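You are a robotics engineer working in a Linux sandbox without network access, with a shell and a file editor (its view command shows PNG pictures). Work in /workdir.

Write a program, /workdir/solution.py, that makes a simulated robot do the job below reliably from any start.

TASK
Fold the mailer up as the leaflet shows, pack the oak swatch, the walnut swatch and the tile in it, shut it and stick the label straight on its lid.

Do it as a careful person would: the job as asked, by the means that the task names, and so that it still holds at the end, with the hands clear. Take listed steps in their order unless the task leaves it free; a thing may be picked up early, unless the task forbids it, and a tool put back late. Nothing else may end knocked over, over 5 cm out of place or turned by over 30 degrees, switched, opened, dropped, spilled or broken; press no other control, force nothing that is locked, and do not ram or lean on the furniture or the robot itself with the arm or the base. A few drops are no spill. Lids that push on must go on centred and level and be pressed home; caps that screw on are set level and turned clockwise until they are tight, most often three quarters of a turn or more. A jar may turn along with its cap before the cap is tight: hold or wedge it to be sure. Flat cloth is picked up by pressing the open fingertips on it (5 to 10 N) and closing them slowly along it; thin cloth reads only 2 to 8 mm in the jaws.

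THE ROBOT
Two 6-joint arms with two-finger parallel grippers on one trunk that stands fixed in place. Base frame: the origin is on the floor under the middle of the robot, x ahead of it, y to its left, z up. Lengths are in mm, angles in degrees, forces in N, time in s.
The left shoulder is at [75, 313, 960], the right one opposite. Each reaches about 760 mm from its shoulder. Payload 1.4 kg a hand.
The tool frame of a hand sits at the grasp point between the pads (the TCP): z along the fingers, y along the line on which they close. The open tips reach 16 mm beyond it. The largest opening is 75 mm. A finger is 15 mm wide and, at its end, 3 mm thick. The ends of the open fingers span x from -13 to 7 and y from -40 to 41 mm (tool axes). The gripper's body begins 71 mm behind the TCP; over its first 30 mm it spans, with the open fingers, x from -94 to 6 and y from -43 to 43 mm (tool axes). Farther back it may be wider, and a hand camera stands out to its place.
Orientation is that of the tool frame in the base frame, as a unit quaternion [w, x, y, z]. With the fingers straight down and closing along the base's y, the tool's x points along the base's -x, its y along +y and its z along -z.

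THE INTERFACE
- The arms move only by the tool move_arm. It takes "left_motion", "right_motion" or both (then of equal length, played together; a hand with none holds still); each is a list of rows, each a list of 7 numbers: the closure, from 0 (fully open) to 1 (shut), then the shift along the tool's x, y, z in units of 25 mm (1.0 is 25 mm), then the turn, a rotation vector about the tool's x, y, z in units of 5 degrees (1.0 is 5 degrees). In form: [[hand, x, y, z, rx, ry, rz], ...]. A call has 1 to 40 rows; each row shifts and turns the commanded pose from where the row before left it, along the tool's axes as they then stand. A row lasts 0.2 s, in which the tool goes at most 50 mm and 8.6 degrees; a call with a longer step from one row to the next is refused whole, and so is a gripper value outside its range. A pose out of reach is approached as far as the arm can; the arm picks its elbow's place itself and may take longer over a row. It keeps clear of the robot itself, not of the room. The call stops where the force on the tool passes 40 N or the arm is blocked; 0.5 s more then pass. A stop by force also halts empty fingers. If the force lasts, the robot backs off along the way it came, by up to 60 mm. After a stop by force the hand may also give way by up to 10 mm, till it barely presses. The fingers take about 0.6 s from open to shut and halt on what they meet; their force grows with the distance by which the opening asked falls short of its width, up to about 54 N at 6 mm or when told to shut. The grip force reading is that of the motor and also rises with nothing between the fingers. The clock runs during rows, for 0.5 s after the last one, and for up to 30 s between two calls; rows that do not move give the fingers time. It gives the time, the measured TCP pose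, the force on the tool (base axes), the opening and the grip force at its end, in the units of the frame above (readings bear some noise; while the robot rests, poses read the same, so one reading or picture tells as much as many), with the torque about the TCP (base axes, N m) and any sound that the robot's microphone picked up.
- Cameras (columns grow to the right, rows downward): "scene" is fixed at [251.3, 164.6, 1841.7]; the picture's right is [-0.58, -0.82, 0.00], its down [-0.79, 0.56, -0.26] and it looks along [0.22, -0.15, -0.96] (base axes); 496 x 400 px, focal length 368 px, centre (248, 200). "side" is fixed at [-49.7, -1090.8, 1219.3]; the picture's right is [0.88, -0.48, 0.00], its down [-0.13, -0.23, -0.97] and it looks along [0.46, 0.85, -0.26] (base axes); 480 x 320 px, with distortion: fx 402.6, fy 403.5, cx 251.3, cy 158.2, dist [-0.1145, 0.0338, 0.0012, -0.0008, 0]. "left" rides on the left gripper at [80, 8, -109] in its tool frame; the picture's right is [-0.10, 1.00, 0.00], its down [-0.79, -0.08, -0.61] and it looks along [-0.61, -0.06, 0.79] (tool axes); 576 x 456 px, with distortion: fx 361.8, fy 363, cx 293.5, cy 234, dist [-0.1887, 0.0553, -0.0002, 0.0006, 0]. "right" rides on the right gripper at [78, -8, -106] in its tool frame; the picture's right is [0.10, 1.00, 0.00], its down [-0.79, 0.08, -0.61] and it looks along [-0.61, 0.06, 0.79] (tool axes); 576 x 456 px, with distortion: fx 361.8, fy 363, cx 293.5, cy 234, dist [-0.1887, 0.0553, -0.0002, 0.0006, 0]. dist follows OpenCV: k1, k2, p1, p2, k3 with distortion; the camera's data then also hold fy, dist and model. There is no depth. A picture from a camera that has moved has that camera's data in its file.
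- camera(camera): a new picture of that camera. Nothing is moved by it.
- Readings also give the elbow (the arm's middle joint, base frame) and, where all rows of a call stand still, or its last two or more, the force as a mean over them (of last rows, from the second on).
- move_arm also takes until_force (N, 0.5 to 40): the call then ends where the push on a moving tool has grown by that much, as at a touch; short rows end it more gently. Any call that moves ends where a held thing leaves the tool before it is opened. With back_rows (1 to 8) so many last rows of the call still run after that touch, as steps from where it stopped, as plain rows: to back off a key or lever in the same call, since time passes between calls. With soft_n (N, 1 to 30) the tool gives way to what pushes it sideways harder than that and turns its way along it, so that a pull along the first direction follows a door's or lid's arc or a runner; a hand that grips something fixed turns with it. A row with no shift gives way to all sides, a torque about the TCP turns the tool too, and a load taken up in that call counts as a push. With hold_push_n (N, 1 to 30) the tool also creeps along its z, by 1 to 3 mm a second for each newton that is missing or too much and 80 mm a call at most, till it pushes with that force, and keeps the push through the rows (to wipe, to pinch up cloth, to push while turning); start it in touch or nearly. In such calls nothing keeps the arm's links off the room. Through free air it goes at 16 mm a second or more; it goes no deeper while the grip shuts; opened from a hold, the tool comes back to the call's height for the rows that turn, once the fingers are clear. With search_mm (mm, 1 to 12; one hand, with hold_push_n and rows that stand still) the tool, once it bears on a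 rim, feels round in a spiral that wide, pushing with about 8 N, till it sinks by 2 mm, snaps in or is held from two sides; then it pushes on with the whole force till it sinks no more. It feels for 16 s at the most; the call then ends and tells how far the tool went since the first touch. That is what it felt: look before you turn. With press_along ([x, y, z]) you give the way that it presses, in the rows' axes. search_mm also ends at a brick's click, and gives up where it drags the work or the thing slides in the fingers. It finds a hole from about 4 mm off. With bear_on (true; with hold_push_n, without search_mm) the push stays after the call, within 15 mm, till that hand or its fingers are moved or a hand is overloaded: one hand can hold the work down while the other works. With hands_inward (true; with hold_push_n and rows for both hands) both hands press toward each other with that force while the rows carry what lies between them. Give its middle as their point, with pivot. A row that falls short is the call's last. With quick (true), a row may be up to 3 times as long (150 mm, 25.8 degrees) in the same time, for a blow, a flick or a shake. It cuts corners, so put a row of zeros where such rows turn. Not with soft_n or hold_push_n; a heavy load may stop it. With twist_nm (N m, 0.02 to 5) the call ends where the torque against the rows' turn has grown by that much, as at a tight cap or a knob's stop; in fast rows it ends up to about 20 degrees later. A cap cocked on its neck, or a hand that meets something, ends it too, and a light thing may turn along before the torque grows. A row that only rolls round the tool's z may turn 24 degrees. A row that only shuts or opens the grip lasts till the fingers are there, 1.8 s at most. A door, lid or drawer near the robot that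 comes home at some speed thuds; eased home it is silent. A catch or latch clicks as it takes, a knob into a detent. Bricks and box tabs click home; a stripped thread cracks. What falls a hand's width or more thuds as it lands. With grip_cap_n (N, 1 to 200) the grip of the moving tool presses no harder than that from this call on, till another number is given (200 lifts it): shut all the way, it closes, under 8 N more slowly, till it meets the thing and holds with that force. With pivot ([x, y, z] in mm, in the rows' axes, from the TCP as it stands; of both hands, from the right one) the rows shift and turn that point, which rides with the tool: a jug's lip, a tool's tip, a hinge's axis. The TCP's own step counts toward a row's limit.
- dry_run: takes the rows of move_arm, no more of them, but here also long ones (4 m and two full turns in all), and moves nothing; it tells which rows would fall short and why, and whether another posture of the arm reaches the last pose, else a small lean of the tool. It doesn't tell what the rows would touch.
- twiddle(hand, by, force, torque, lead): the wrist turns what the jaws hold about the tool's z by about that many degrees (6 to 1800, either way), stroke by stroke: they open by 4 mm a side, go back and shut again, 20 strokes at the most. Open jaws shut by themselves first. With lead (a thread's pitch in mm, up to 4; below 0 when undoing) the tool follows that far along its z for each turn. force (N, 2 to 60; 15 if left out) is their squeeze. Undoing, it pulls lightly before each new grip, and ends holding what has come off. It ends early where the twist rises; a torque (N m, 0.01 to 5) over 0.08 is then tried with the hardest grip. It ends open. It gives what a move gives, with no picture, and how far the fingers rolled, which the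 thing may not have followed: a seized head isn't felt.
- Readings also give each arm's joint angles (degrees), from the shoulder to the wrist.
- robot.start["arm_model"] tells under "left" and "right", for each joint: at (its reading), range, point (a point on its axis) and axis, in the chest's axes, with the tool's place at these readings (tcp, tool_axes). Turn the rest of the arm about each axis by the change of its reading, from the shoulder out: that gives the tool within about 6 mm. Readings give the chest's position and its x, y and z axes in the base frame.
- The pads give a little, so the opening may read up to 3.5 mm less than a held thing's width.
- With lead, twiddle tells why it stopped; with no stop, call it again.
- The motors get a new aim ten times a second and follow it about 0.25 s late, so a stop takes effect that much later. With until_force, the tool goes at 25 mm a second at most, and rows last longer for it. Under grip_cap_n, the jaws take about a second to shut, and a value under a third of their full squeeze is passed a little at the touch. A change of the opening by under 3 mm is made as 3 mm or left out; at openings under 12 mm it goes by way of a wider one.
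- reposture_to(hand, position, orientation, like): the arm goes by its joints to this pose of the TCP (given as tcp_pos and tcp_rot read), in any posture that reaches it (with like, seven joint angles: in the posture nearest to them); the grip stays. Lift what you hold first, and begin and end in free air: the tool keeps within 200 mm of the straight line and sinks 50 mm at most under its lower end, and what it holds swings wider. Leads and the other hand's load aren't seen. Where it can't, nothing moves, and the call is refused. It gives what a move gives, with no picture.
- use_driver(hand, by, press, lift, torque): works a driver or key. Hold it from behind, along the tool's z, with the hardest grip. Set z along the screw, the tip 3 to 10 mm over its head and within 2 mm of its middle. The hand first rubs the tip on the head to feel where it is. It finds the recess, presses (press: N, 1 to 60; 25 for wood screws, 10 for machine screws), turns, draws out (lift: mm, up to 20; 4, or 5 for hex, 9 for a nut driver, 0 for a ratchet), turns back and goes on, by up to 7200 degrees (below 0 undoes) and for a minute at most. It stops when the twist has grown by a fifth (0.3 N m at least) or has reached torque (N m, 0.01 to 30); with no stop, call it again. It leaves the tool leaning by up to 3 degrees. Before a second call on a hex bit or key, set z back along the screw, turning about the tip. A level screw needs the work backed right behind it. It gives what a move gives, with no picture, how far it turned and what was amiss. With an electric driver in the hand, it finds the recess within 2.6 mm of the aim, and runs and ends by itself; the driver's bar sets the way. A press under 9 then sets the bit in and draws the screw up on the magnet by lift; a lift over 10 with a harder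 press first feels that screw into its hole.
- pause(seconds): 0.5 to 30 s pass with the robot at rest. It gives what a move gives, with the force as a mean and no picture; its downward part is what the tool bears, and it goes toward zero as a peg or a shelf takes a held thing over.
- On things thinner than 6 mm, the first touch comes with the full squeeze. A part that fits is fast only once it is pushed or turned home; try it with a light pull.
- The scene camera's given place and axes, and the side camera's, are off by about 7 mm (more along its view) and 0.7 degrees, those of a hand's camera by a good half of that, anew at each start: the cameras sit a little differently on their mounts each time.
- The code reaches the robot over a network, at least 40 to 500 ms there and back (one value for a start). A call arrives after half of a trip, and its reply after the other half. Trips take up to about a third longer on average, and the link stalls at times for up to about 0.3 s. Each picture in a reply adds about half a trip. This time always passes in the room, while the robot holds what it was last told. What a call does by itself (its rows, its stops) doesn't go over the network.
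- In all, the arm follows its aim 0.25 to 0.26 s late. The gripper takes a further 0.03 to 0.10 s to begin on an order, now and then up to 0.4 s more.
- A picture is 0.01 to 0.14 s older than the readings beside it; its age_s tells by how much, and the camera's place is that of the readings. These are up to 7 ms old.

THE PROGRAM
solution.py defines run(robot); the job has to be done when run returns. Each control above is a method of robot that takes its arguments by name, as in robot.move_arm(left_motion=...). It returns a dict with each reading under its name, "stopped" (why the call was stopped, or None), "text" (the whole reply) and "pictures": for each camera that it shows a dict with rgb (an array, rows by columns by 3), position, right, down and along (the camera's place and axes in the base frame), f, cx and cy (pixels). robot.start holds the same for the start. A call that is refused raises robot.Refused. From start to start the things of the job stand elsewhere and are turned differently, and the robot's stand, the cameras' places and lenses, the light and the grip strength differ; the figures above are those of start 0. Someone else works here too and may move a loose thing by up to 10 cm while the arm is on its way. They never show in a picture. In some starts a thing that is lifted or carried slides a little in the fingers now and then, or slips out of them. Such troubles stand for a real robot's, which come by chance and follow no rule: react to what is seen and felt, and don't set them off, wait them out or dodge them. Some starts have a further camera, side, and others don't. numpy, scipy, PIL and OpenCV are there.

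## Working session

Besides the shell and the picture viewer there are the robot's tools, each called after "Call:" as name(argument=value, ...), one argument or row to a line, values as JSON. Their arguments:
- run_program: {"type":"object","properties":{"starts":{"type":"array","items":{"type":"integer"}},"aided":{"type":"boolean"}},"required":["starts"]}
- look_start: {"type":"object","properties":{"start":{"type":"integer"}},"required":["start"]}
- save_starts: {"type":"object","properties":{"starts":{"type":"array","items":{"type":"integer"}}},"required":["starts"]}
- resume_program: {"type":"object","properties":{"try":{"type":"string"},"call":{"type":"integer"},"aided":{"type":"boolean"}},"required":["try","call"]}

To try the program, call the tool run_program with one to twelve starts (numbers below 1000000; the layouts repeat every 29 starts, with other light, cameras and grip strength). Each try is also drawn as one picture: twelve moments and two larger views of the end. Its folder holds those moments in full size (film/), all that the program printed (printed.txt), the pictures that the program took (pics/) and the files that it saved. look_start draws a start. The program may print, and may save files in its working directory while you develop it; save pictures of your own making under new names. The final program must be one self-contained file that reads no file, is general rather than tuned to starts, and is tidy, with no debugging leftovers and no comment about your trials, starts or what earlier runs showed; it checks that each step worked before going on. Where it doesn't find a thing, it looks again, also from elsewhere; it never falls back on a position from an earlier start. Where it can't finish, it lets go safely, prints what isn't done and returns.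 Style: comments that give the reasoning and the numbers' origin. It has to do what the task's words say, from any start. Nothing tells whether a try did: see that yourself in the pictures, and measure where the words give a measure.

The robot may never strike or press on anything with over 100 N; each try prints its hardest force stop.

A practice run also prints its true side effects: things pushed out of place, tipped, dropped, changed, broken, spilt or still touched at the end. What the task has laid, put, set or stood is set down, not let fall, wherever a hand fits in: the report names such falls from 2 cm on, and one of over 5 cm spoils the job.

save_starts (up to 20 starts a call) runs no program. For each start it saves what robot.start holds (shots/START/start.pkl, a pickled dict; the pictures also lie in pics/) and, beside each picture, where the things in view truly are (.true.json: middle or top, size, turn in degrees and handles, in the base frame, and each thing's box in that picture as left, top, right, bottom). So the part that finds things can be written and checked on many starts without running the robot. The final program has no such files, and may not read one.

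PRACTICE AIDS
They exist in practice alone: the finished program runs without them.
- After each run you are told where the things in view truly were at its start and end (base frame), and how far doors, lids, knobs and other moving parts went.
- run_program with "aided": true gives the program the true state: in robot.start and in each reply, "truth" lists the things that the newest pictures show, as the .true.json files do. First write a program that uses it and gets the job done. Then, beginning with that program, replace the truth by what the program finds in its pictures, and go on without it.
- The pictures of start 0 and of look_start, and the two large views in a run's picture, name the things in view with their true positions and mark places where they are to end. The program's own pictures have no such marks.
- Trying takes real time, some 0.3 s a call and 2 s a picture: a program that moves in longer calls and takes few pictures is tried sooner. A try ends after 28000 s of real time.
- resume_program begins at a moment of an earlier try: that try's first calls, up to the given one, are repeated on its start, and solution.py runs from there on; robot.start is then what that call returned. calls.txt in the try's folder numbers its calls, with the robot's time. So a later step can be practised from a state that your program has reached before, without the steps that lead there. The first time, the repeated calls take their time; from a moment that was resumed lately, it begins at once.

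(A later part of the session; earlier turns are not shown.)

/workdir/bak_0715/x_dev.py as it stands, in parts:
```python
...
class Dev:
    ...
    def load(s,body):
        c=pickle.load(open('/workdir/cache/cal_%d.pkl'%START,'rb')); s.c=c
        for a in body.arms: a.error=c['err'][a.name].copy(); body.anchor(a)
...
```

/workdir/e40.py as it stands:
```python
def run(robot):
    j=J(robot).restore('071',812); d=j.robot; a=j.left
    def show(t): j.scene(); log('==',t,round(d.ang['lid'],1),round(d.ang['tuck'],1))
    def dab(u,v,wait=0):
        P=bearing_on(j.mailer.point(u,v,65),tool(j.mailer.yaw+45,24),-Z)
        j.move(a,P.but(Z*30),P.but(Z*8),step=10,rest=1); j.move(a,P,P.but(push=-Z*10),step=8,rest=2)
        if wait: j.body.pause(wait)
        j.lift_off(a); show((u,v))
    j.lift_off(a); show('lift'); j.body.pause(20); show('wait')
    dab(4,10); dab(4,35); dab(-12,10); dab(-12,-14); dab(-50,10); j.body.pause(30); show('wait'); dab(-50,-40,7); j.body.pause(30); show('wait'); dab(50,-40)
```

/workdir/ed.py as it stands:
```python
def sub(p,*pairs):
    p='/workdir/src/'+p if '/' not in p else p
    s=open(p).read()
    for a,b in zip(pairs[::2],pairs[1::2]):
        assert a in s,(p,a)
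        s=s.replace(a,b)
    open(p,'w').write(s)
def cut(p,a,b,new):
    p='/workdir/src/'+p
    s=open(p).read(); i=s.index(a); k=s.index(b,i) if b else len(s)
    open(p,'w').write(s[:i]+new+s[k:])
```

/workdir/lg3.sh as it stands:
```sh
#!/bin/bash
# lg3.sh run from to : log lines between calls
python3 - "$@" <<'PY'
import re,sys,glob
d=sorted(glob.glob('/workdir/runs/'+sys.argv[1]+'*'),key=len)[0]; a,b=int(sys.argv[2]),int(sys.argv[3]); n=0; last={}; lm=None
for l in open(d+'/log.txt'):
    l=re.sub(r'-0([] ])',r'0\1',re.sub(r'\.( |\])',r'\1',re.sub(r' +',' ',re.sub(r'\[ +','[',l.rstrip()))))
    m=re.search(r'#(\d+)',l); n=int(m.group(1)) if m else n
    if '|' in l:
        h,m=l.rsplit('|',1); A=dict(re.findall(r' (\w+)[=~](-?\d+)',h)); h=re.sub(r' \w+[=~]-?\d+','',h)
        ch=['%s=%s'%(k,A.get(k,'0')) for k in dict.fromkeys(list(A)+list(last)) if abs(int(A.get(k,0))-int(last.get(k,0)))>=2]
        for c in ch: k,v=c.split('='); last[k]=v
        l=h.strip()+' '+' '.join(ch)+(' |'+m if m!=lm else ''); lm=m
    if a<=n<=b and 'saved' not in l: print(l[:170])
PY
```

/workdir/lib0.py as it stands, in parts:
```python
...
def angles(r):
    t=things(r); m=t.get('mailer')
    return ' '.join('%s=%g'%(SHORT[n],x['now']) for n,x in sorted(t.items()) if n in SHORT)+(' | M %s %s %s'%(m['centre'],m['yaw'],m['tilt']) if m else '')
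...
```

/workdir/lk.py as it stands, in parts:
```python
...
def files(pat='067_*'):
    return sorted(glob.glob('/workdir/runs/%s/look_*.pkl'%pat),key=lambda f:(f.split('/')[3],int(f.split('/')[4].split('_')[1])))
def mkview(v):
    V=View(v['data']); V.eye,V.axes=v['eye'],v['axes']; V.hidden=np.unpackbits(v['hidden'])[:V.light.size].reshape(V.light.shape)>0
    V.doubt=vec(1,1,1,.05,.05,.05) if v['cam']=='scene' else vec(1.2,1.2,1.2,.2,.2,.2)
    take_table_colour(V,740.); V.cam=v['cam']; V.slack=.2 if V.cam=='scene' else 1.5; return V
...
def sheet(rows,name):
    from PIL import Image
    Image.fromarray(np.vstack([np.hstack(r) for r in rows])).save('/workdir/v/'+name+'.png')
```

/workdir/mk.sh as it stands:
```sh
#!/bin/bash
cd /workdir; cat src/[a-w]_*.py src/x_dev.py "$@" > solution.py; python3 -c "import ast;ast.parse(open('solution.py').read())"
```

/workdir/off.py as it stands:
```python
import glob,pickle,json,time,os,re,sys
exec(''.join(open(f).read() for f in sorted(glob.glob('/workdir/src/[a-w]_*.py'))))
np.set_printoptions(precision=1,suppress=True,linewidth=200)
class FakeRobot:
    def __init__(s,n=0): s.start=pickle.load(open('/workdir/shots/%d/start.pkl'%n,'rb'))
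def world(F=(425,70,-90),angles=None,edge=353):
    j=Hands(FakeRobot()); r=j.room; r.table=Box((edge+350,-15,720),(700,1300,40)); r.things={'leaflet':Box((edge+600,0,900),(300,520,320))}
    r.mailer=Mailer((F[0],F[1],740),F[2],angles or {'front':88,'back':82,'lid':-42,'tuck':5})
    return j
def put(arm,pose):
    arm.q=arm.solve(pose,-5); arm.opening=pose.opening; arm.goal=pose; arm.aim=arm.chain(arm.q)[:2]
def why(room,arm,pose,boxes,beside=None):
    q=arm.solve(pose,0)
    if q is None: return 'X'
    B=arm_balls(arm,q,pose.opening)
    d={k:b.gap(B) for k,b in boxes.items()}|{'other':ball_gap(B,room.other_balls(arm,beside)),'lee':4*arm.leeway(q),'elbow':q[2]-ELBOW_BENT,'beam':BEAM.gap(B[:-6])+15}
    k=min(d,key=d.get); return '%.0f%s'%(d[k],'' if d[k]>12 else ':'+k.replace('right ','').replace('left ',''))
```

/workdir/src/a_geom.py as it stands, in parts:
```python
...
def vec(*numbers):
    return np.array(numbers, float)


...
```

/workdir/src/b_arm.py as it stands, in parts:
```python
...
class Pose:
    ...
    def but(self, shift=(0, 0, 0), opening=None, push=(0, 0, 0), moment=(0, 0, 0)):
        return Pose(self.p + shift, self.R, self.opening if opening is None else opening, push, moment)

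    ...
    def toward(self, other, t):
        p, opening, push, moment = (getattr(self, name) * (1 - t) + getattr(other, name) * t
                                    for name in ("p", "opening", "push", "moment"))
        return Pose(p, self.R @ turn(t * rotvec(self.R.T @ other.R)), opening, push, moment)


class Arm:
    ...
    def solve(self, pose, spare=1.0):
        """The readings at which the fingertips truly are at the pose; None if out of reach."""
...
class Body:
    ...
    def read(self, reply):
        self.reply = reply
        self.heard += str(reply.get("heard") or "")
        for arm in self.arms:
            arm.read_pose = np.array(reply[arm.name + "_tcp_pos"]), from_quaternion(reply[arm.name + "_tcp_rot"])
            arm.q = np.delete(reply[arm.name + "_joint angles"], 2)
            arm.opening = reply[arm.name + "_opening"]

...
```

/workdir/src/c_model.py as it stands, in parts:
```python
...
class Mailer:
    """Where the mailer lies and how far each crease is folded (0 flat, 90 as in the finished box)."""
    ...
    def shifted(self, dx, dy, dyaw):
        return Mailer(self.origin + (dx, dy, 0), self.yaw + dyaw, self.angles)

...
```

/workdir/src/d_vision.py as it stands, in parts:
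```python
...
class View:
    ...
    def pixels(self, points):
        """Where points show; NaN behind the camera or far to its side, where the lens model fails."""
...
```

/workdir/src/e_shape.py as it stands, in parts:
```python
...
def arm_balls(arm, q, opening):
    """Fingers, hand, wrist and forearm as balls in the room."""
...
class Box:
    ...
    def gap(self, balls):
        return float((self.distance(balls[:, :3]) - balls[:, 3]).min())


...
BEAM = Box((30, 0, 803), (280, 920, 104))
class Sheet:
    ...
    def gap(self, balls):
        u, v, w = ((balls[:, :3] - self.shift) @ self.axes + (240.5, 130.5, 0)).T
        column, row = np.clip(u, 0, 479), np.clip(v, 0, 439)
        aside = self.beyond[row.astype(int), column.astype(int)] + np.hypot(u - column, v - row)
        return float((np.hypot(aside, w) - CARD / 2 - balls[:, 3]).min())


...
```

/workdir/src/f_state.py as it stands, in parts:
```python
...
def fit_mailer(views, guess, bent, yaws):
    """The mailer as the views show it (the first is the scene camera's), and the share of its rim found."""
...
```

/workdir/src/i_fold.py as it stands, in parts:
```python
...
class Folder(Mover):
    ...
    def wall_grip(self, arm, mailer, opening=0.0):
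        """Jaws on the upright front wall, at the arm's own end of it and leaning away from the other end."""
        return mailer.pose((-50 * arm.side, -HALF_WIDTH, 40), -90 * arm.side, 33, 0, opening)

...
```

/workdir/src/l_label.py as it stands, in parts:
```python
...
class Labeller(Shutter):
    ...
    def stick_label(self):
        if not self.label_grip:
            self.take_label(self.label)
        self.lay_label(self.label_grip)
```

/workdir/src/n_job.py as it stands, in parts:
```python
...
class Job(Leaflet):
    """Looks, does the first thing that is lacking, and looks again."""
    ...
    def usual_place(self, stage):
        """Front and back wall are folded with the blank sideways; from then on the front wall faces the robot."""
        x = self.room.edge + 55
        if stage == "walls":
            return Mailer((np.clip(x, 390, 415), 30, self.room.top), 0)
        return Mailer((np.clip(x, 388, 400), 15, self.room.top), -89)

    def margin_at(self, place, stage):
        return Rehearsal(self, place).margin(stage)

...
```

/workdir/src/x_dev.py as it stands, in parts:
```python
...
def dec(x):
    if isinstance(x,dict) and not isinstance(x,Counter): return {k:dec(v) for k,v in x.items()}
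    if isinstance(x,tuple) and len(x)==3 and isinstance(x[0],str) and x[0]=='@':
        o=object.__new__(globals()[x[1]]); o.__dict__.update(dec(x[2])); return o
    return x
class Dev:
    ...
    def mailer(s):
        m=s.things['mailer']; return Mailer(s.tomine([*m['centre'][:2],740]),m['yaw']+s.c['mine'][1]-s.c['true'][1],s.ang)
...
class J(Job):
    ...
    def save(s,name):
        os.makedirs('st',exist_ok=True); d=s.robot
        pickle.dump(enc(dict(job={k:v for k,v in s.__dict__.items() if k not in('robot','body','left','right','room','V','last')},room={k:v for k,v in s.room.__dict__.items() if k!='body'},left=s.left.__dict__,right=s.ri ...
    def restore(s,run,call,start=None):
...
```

```bash
cd /workdir && python3 - <<'E'
from ed import *
sub('x_dev.py',"'room','V','last')","'room','V','last','get_bearings')")
E
./mk.sh e40.py; grep -n "^BEAM" -B2 src/*.py | cut -c1-200; cat > q1.py <<'E'
from off import *
exec(open('src/x_dev.py').read().split('class Dev')[0])
def job(run,pat):
    f=sorted(glob.glob('runs/%s/st/%s_look.pkl'%(run,pat)))[0]; x=dec(pickle.load(open(f,'rb'))); j=Job(FakeRobot())
    j.__dict__.update(x['job']); j.room.__dict__.update(x['room'])
    for a in j.body.arms: a.__dict__.update(x[a.name])
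    return j
if __name__=='__main__':
  for run,call,stage in (('071_start3',180,'walls'),('071_start2',310,'ears'),('071_start2',394,'left'),('071_start2',464,'right'),('071_start2',565,'lid')):
    j=job(run,call); P=j.usual_place(stage); print(stage,j.mailer.origin,'%.0f'%j.mailer.yaw,{k:np.round(v.origin[:2]).tolist()+[v.yaw] for k,v in j.places.items() if k==stage},['%d:%.0f'%(x,j.margin_at(P.shifted(x-P.origin[0],0,0),stage)) for x in range(376,430,8)])
    if stage=='walls': print(['%.0f'%min(BEAM.gap(arm_balls(j.left,j.left.solve(j.wall_grip(j.left,Mailer((x,30,740),0).toward(Mailer((392,15,740),-89),t)).but(Z*22),spare=0),0)[:-6]) for t in (0,.1,.2,.4)) for x in range(376,430,8)])
E
cp q1.py jb.py; python3 q1.py
```

```text
src/e_shape.py-63-
src/e_shape.py-64-# The beam that the arms stand on, 20 mm larger all round: the robot keeps clear of it by its own readings.
src/e_shape.py:65:BEAM = Box((30, 0, 803), (280, 920, 104))
walls [385.5  19.4 738.7] 358 {'walls': [390.0, 30.0, 0.0]} ['376:13', '384:14', '392:14', '400:14', '408:15', '416:15', '424:15']
['-9', '-7', '-2', '3', '9', '15', '22']
ears [385.2  34.6 738.5] 279 {'ears': [388.0, 35.0, -81.0]} ['376:-6', '384:-7', '392:-7', '400:-4', '408:2', '416:2', '424:2']
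left [395.1  36.  738.5] 279 {} ['376:4', '384:4', '392:4', '400:4', '408:2', '416:2', '424:2']
right [388.4 135.8 738.5] 255 {'right': [388.0, 135.0, -105.0]} ['376:-inf', '384:-inf', '392:-inf', '400:-inf', '408:-inf', '416:-inf', '424:-inf']
lid [387.5  34.9 738.5] 271 {'lid': [388.0, 35.0, -89.0]} ['376:5', '384:2', '392:-1', '400:-4', '408:-7', '416:-10', '424:-13']
```

Call:
resume_program(
  try="071_start5",
  call=812,
  aided=true,
)

```text
start 5: the program ran to its end; ended at 1861 s after 37 calls; force stops 0; side effects: none; picture: runs/073_start5/film.png
truly, at the start (base frame, mm): mailer middle [451.0, 137.0, 741.0], turned -77.0 degrees; oak swatch middle [485.0, 422.0, 748.0], turned 10.0 degrees; mailer inside top [455.0, 138.0, 743.0], turned -77.0 degrees; walnut swatch middle [492.0, 577.0, 748.0], turned -60.0 degrees; tile middle [644.0, 392.0, 748.0], turned -66.0 degrees; label middle [578.0, -208.0, 815.0], turned -95.0 degrees; mailer right front ear middle [393.0, 5.0, 741.0], turned to -0.0 degrees (shut 90.0, open 0.0); mailer front wall middle [365.0, 117.0, 741.0], turned to -0.0 degrees (shut 90.0, open 0.0); mailer left front ear middle [340.0, 229.0, 741.0], turned to -0.0 degrees (shut 90.0, open 0.0); mailer right outer wall middle [479.0, 15.0, 741.0], turned to -0.0 degrees (shut 90.0, open 0.0); mailer left wall top middle [414.0, 292.0, 741.0], turned to 0.0 degrees (shut 90.0, open 0.0); mailer left inner wall middle [406.0, 326.0, 741.0], turned to 0.0 degrees (shut 90.0, open 0.0); mailer left outer wall middle [422.0, 258.0, 741.0], turned to -0.0 degrees (shut 90.0, open 0.0); mailer right wall top middle [487.0, -19.0, 741.0], turned to 0.0 degrees (shut 90.0, open 0.0); mailer right inner wall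 middle [495.0, -52.0, 741.0], turned to 0.0 degrees (shut 90.0, open 0.0); mailer left back ear middle [509.0, 268.0, 741.0], turned to 0.0 degrees (shut 90.0, open 0.0)
truly, at the end (base frame, mm): mailer middle [402.0, 18.0, 741.0], turned -88.0 degrees; label middle [412.0, 0.0, 805.0], turned -88.0 degrees; mailer right wall top middle [405.0, -72.0, 804.0], turned to 90.5 degrees (shut 90.0, open 0.0); mailer lid middle [402.0, 18.0, 803.0], turned to 90.9 degrees (shut 90.0, open 0.0); mailer right lid wing middle [406.0, -63.0, 779.0], turned to 91.4 degrees (shut 90.0, open 0.0); mailer right front ear middle [374.0, -73.0, 772.0], turned to 89.5 degrees (shut 90.0, open 0.0); mailer right inner wall middle [405.0, -68.0, 773.0], turned to 88.8 degrees (shut 90.0, open 0.0); mailer tuck flap middle [348.0, 16.0, 773.0], turned to 88.7 degrees (shut 90.0, open 0.0); mailer front wall middle [345.0, 16.0, 773.0], turned to 89.3 degrees (shut 90.0, open 0.0); mailer right outer wall middle [406.0, -75.0, 773.0], turned to 89.6 degrees (shut 90.0, open 0.0); mailer back wall middle [457.0, 20.0, 773.0], turned to 91.1 degrees (shut 90.0, open 0.0); mailer left wall top middle [398.0, 108.0, 805.0], turned to 89.3 degrees (shut 90.0, open 0.0); mailer left inner wall middle [398.0, 104.0, 774.0], turned to 90.1 degrees (shut 90.0, open 0.0); mailer left outer wall middle [398.0, 112.0, 773.0], turned to 89.6 degrees (shut 90.0, open 0.0); label feeder middle [626.0, -212.0, 777.0], turned -95.0 degrees
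truly, parts that move: mailer right front ear turns from 90 (shut) to 0 (open) degrees: -0 at the start, -0 to 89.5 on the way, 89.5 at the end; mailer front wall turns from 90 (shut) to 0 (open) degrees: -0 at the start, -0 to 89.4 on the way, 89.3 at the end; mailer left front ear turns from 90 (shut) to 0 (open) degrees: -0 at the start, -0 to -0 on the way, -0 at the end; mailer right outer wall turns from 90 (shut) to 0 (open) degrees: -0 at the start, -0 to 89.6 on the way, 89.6 at the end; mailer left wall top turns from 90 (shut) to 0 (open) degrees: 0 at the start, 0 to 89.4 on the way, 89.3 at the end; mailer left inner wall turns from 90 (shut) to 0 (open) degrees: 0 at the start, 0 to 90.1 on the way, 90.1 at the end; mailer left outer wall turns from 90 (shut) to 0 (open) degrees: -0 at the start, -0 to 89.6 on the way, 89.6 at the end; mailer right wall top turns from 90 (shut) to 0 (open) degrees: 0 at the start, 0 to 90.6 on the way, 90.5 at the end
```

```bash
cd /workdir && grep == runs/073*/log.txt | tr '\n' ' '
```

```text
== lift 90.8 88.8 == wait 90.8 88.8 == (4, 10) 91.3 88.2 == (4, 35) 90.3 89.3 == (-12, 10) 91.3 88.3 == (-12, -14) 91.2 88.4 == (-50, 10) 91.1 88.5 == wait 91.1 88.5 == (-50, -40) 84.9 94.4 == wait 84.9 94.4 == (50, -40) 90.9 88.7 
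```

```bash
cd /workdir && ./lg3.sh 071_start2 470 497 | cut -c1-110 | grep -v "^look"; python3 - <<'E'
from jb import *
for c in (463,471,472,473,474,476,477,486,520):
    F=glob.glob('runs/071_start2/st/%d.pkl'%c)
    if F: x=dec(pickle.load(open(F[0],'rb')))['right']; print(c,x['read_pose'][0]-x['aim'][0],end='; ')
E
python3 - <<'E'
from lk import *
for f in files('071_start5')[-2:]:
    d=load(f); print(round(d['T'].angles['lid']),round(fit_mailer(d['V'],d['G'],['lid'],[0])[0].angles['lid'],1))
E
```

```text
#470 roll_side l [-90 23 41] e[0 1 -1] F[-1 -3 7] o9 
#471 roll_side l [-94 21 41] e[0 -1 -1] F[1 -3 4] o9  | 383 139 750 y-105 t5
!! #472 right hand out of reach, approached as far as the arm can row 20 (row 20: the arm would meet the robot
!! trouble #472 the right hand met something on its way
#473 withdraw l [-94 18 38] e[0 -2 -2] F[1 -1 2] o34  | 384 139 741 y-104 t0
#474 withdraw l [-99 -10 104] e[-1 -9 -11] F[1 0 -1] o34 
#475 withdraw r [242 2 58] e[0 -2 -1] F[0 0 0] o25 
!! #476 right hand out of reach, approached as far as the arm can row 2 (row 2: the arm would meet the robot's
#476 withdraw r [242 2 58] e[0 0 0] F[1 0 -1] o25 
>> #487 roll up the right side wall
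#490 approach l [-90 12 37] e[0 -9 -5] F[-1 -1 0] o34 Lt=84 Li=96 Rt=0 | 384 139 741 y-104 t0
#492 settled l [-90 23 41] e[0 2 -1] F[0 -1 1] o34 
#493 roll_side l [-89 23 42] e[1 2 0] F[0 2 0] o9  | 385 141 742 y-104 t0
#494 roll_side l [-90 24 42] e[0 2 0] F[0 -2 6] o9  | 384 141 742 y-104 t1
#495 roll_side l [-98 21 43] e[-4 -1 1] F[-1 -3 2] o9  | 383 146 750 y-104 t5
#497 approach r [242 -1 13] e[-2 -1 1] F[-1 0 2] o0 
471 [-0.8 -0.7 -0.6]; 472 [0. 0. 0.]; 473 [-0.7  0.9 -0.1]; 474 [-0.8  0.9 -0.2]; 476 [0. 0. 0.]; 477 [-0.1  0.2 -0.1]; 520 [0.7 3.4 4. ]; 91 91.6
85 86.5
```

```bash
cd /workdir && cat > q1.py <<'E'
from lk import *
ims=[]
for f in sorted(glob.glob('runs/07[01]*/in_*stick_label.pkl')):
    d=pickle.load(open(f,'rb')); V=mkview(d['views'][-1]); x=d['raw']['mailer']; c=V.pixels(vec(*x['centre'][:2],880)+(0,-20,0))
    k=4; A=np.array([[k,0,170-k*c[0]],[0,k,150-k*c[1]]]); im=V.rgb.copy(); im[V.hidden]=im[V.hidden]//2+np.uint8([80,0,0])
    ims.append(cv2.warpAffine(im,A,(340,300),flags=cv2.INTER_CUBIC)); print(f)
sheet([ims],'q1')
E
python3 q1.py
```

```text
runs/070_start1/in_918_stick_label.pkl
runs/071_start2/in_922_stick_label.pkl
runs/071_start3/in_871_stick_label.pkl
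runs/071_start5/in_785_stick_label.pkl
```

View /workdir/v/q1.png

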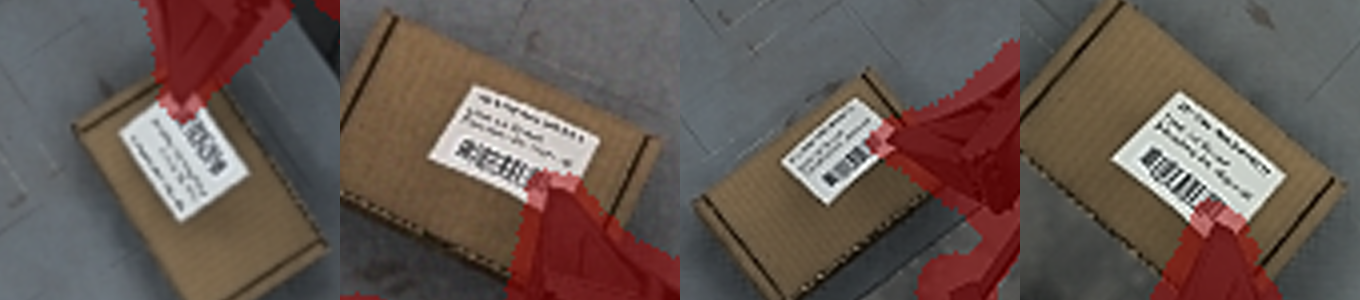

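```bash
cd /workdir && wc -l src/*.py && cat src/b_arm.py
```

```text
    74 src/a_geom.py
   300 src/b_arm.py
   181 src/c_model.py
   269 src/d_vision.py
   195 src/e_shape.py
   200 src/f_find.py
   157 src/f_state.py
   114 src/g_a_hands.py
   288 src/g_look.py
   199 src/h_move.py
   226 src/i_fold.py
    74 src/j_pack.py
   129 src/k_shut.py
   132 src/l_label.py
   117 src/m_job.py
    99 src/n_job.py
   116 src/x_dev.py
  2870 total

# ---------------------------------------------------------------- the arms

# Link lengths and joint ranges as robot.start["arm_model"] gives them.
UPPER_ARM, FOREARM, WRIST, HAND, CRANK = 264.0, (245.0, 60.0), 74.0, 166.3, 44.0
JOINT_RANGE = np.array([[-148, 173], [-88, 118], [15, 175], [-88, 88], [2, 178], [-118, 118]], float)
JOINT_STIFFNESS = np.radians([80, 80, 80, 12, 12, 12])    # N m a degree, from push against sag
LOAD_FLEX = 1.3                 # a link's give under a push, against that fitted for its own weight
TIP = vec(0, 0, 16)             # the middle between the fingertips, from the TCP
TIP_HALF = 7.0                  # half a fingertip's width
FULL_OPENING = 75.0

# What the readings are off by, found anew in every run: joint zeros (6), give of the links under
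# their weight (6), turn (3) and shift (3) of the shoulder, turn (3) and shift (3) of the camera.
ERROR_USUAL = np.r_[np.zeros(6), 0, .05, .05, .5, .7, 0, 0, -1, 0, 0, 0, 4, np.zeros(6)]
ERROR_SPREAD = np.r_[1, 1, 1, 3, 3, 3, .01, .1, .1, .4, .5, .01, .7, .7, .7, 12, 8, 8, .4, .4, .4, 5, 5, 7]


class Pose:
    """A place for the fingertips, with the jaws' opening and the push and moment they are to exert there."""

    def __init__(self, p, R, opening=0.0, push=(0, 0, 0), moment=(0, 0, 0)):
        self.p, self.R, self.opening = np.array(p, float), R, opening
        self.push, self.moment = np.array(push, float), np.array(moment, float)

    def but(self, shift=(0, 0, 0), opening=None, push=(0, 0, 0), moment=(0, 0, 0)):
        return Pose(self.p + shift, self.R, self.opening if opening is None else opening, push, moment)

    def back(self, distance, opening=None):
        return self.but(-distance * self.R[:, 2], opening)

    def swung(self, centre, turned):
        """This pose turned about a point by a rotation vector."""
        R = turn(turned)
        return Pose(centre + R @ (self.p - centre), R @ self.R, self.opening)

    def toward(self, other, t):
        p, opening, push, moment = (getattr(self, name) * (1 - t) + getattr(other, name) * t
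                                    for name in ("p", "opening", "push", "moment"))
        return Pose(p, self.R @ turn(t * rotvec(self.R.T @ other.R)), opening, push, moment)


class Arm:
    """One arm's kinematics, as read by its motors and as they truly are."""

    def __init__(self, name):
        self.name = name
        self.side = 1 if name == "left" else -1
        self.shoulder = vec(60, 300 * self.side, 960)
        self.error = ERROR_USUAL.copy()
        self.q = None           # joint readings
        self.aim = None         # TCP pose last commanded
        self.goal = None        # the Pose that this was meant to give
        self.trim = np.zeros(6)  # added to the joints' aim against friction and load
        self.opening = FULL_OPENING

    def home(self):
        """Out of the other arm's and the scene camera's way."""
        return Pose((290, self.side * 360, 930), tool(-self.side * 20, 10))

    def outward(self, p):
        """The heading from the shoulder to p, and how far that is."""
        return bearing(p - self.shoulder), norm((p - self.shoulder)[:2])

    def chain(self, q):
        """TCP, tool axes and each joint's point and axis."""
        s = -self.side
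        R, p = np.eye(3), self.shoulder
        links = (vec(20, 0, 0), Z * UPPER_ARM, vec(FOREARM[0], 0, FOREARM[1]), X * WRIST, X * 0,
                 vec(HAND, 0, -CRANK))
        points, axes = [], []
        for axis, angle, link in zip((s * Z, Y, Y, Y, -s * Z, s * X), q - vec(0, 0, 90, 0, 90, 0), links):
            points.append(p)
            axes.append(R @ axis)
            R = R @ turn(axis * angle)
            p = p + R @ link
        return p, R @ np.array([-Z, Y, X]).T, np.array(points), np.array(axes)

    def joints(self, p, R):
        """Joint angles that put the TCP there, elbow up; None if it is too far."""
        z = R[:, 2]
        centre = p - HAND * z - CRANK * R[:, 0] - self.shoulder
        swing = bearing(centre)
        out, across = vec(cos(swing), sin(swing), 0), vec(-sin(swing), cos(swing), 0)
        link = z - across * (z @ across)
        if norm(link) < 1e-3:
            return None
        link = unit(link)
        wrist = centre - WRIST * link
        reach, fore = vec(wrist @ out - 20, wrist[2]), norm(FOREARM)
        d = norm(reach)
        if not 60 < d < UPPER_ARM + fore - 0.01:
            return None
        at_shoulder = np.degrees(np.arccos((UPPER_ARM ** 2 + d * d - fore ** 2) / (2 * UPPER_ARM * d)))
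        at_elbow = np.degrees(np.arccos((UPPER_ARM ** 2 + fore ** 2 - d * d) / (2 * UPPER_ARM * fore)))
        lift = 90 - bearing(reach) - at_shoulder
        elbow = 180 + bearing(FOREARM) - at_elbow
        pitch = wrap(bearing((link @ out, -link[2])) - lift - elbow + 90)
        yaw = bearing((z @ link, z @ across))
        rest = np.cross(across, link)
        roll = bearing((rest @ R[:, 0], np.cross(rest, R[:, 0]) @ z))
        s = -self.side
        return vec(s * swing, lift, elbow, pitch, 90 - s * yaw, s * roll)

    def weight_torques(self, q):
        """N m on each joint from about a kilogram each at the elbow, the wrist and the hand."""
        p, R, points, axes = self.chain(q)
        masses = ((points[2], 12, 2), (points[3], 10, 3), (p - R @ vec(CRANK, 0, 90), 9, 6))
        torques = np.zeros(6)
        for place, weight, count in masses:
            torques[:count] += (np.cross(place - points, -Z * weight) * axes).sum(1)[:count] / 1000
        return torques

    def truly(self, q, error=None, torques=None):
        """Where the TCP and the tool axes truly are at these readings."""
        e = self.error if error is None else error
        torques = self.weight_torques(q) if torques is None else torques
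        p, R = self.chain(q + e[:6] + e[6:12] * torques)[:2]
        tilt, middle = turn(e[12:15]), vec(400, 0, 800)
        return middle + tilt @ (p - middle) + e[15:18], tilt @ R

    def solve(self, pose, spare=1.0):
        """The readings at which the fingertips truly are at the pose; None if out of reach."""
        e = self.error
        tilt, middle = turn(e[12:15]), vec(400, 0, 800)
        q = self.joints(middle + tilt.T @ (pose.p - pose.R @ TIP - e[15:18] - middle), tilt.T @ pose.R)
        if q is None:
            return None
        q = q - e[:6] - e[6:12] * self.weight_torques(q)
        return q if self.leeway(q) >= spare else None

    @staticmethod
    def leeway(q):
        return float(min((q - JOINT_RANGE[:, 0]).min(), (JOINT_RANGE[:, 1] - q).min()))

    def load_torques(self, q, pose):
        """N m with which the joints exert the pose's push and moment."""
        p, R, points, axes = self.chain(q)
        return (np.cross(axes, p + R @ TIP - points) @ pose.push + axes @ pose.moment) / 1000

    def flex(self, q, pose):
        """Degrees by which the links give under that load, unseen by the motors."""
        return LOAD_FLEX * self.error[6:12] * self.load_torques(q, pose)

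    def yielding(self, q, pose):
        """How far the soft joints must be aimed beyond q to exert that load."""
        return self.load_torques(q, pose) / JOINT_STIFFNESS + self.flex(q, pose)

    def at(self):
        """The fingertips' true pose now."""
        p, R = self.truly(self.q - (self.flex(self.q, self.goal) if self.goal else 0))
        return Pose(p + R @ TIP, R, self.opening)


def same_length(tracks, extra=0):
    count = max(map(len, tracks.values())) + extra
    return {arm: track + track[-1:] * (count - len(track)) for arm, track in tracks.items()}


class Body:
    """Both arms: turns poses of the fingertips into rows and keeps track of the readings."""

    def __init__(self, robot):
        self.robot, self.heard = robot, ""
        self.left, self.right = self.arms = Arm("left"), Arm("right")
        self.read(robot.start)
        for arm in self.arms:
            self.anchor(arm)

    def other(self, arm):
        return self.right if arm is self.left else self.left

    def read(self, reply):
        self.reply = reply
        self.heard += str(reply.get("heard") or "")
        for arm in self.arms:
            arm.read_pose = np.array(reply[arm.name + "_tcp_pos"]), from_quaternion(reply[arm.name + "_tcp_rot"])
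            arm.q = np.delete(reply[arm.name + "_joint angles"], 2)
            arm.opening = reply[arm.name + "_opening"]

    @staticmethod
    def anchor(arm):
        """Rows count from the last commanded pose; after a stop that is where the hand stands."""
        opening, arm.goal = arm.goal.opening if arm.goal else arm.opening, None
        arm.aim, arm.goal, arm.trim = arm.read_pose, arm.at().but(opening=opening), np.zeros(6)

    def send(self, tracks, **options):
        motions = {}
        for arm, track in tracks.items():
            rows = motions[arm.name + "_motion"] = []
            for q, opening in track:
                (p0, R0), (p1, R1) = arm.aim, arm.chain(q)[:2]
                closure = float(np.clip(1 - opening / FULL_OPENING, 0, 1))
                rows.append([closure, *(R0.T @ (p1 - p0) / 25).tolist(), *(rotvec(R0.T @ R1) / 5).tolist()])
                arm.aim = p1, R1
        self.read(self.robot.move_arm(**motions, **options))

    def play(self, tracks, rest=0, patience=3, **options):
        """Send each arm through its list of (joint aims, opening). True if it got to the end."""
        tracks = same_length(tracks, rest)
        for first in range(0, max(map(len, tracks.values())), 40):
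            self.send({arm: track[first:first + 40] for arm, track in tracks.items()}, **options)
            why = self.reply["stopped"] or ""
            row = re.search(r"row (\d+)", why)
            if row and patience and "blocked" not in why:
                return self.carry_on(tracks, first + max(int(row[1]) - 2, 0), patience - 1)
            short = [arm for arm in tracks if any(arm.name in key and "out of reach" in key for key in self.reply)]
            if why or short:
                for arm in self.arms if why else short:
                    self.anchor(arm)
                return False
        return True

    def carry_on(self, tracks, row, patience):
        """A brief knock, or card sliding out between the fingers, ends a call and makes both arms let up."""
        ahead, catching_up = {}, {}
        for arm in self.arms:
            ahead[arm] = tracks[arm][row:] if arm in tracks else [(arm.joints(*arm.aim), arm.goal.opening)]
            (aim, opening), arm.aim = ahead[arm][0], arm.read_pose
            catching_up[arm] = [(q, opening) for q in self.between(arm, arm.q, aim, 15)]
        return self.play({arm: track + ahead[arm] for arm, track in same_length(catching_up).items()}, 0, patience)

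    def track(self, arm, poses, step):
        """Joint aims along straight lines through the poses, at most step mm a row."""
        track, here = [], arm.goal
        q = arm.joints(*arm.aim)
        for goal in poses:
            count = int(np.ceil(max(1, norm(goal.p - here.p) / step, norm(rotvec(here.R.T @ goal.R)) / 7,
                                    norm(goal.push - here.push) / 5)))
            for i in range(1, count + 1):
                pose = here.toward(goal, i / count)
                aim = arm.solve(pose, spare=0)
                if aim is None:
                    raise Trouble("the %s hand can't reach %s" % (arm.name, np.round(pose.p)))
                aim = aim + arm.yielding(aim, pose) + arm.trim
                track += [(a, pose.opening) for a in self.between(arm, q, aim)]
                q = aim
            here = goal
        arm.goal = here
        return track

    @staticmethod
    def between(arm, q0, q1, step=45, angle=8):
        """Joint aims from q0 to q1, close enough for the limits of a row (50 mm, 8.6 degrees)."""
        count = 1
        while True:
            aims = [q0 + (q1 - q0) * i / count for i in range(count + 1)]
            poses = [arm.chain(q)[:2] for q in aims]
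            worst = max(max(norm(b[0] - a[0]) / step, norm(rotvec(a[1].T @ b[1])) / angle)
                        for a, b in zip(poses, poses[1:]))
            if worst <= 1:
                return aims[1:]
            count = max(count + 1, int(np.ceil(count * worst)))

    def move(self, arm, *poses, step=25, rest=0, **options):
        """Straight lines through the poses."""
        return self.play({arm: self.track(arm, poses, step)}, rest, **options)

    def move_both(self, goals, step=25, rest=0):
        """Straight lines for each arm, in step with each other."""
        tracks = {arm: self.track(arm, poses, step) for arm, poses in goals.items()}
        count = max(map(len, tracks.values()))
        return self.play({arm: [track[i * len(track) // count] for i in range(count)]
                          for arm, track in tracks.items()}, rest)

    def swing(self, arm, *poses, rest=0):
        """Through free air by the joints, which can't run into a joint's limit on the way."""
        q, track = arm.joints(*arm.aim), []
        for pose in poses:
            aim = arm.solve(pose, spare=0)
            if aim is None:
                raise Trouble("the %s hand can't reach %s" % (arm.name, np.round(pose.p)))
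            track += [(a, pose.opening) for a in self.between(arm, q, aim)]
            q = aim
        arm.goal, arm.trim = poses[-1], np.zeros(6)
        return self.play({arm: track}, rest)

    def pause(self, seconds):
        self.read(self.robot.pause(seconds=seconds))

    def settle(self, *arms, within=1.2, rounds=4, only=np.eye(3), most=25):
        """Aim beyond the goal by what friction and load keep the tips short of it; returns what is left.

        Tips that bear on something are only corrected along the given directions."""
        def miss(arm):
            return np.transpose(only) @ (only @ (arm.goal.p - arm.at().p))

        for _ in range(rounds):
            short = {arm: miss(arm) for arm in arms if norm(miss(arm)) > within}
            for arm, way in short.items():
                here = arm.at()
                wanted = arm.solve(Pose(here.p + way * min(1, most / norm(way)), arm.goal.R), spare=-3)
                now = arm.solve(here, spare=-3)
                if wanted is not None and now is not None:
                    trim = arm.trim + wanted - now
                    # At some 4 mm a newton, 35 mm keep the push on whatever blocks the tips under 10 N.
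                    arm.trim = trim * min(1, 35 / max(norm(arm.chain(now + trim)[0] - arm.chain(now)[0]), 1))
            if not short or not self.move_both({arm: [arm.goal] for arm in short}, rest=1):
                break
        return max(norm(miss(arm)) for arm in arms)
```

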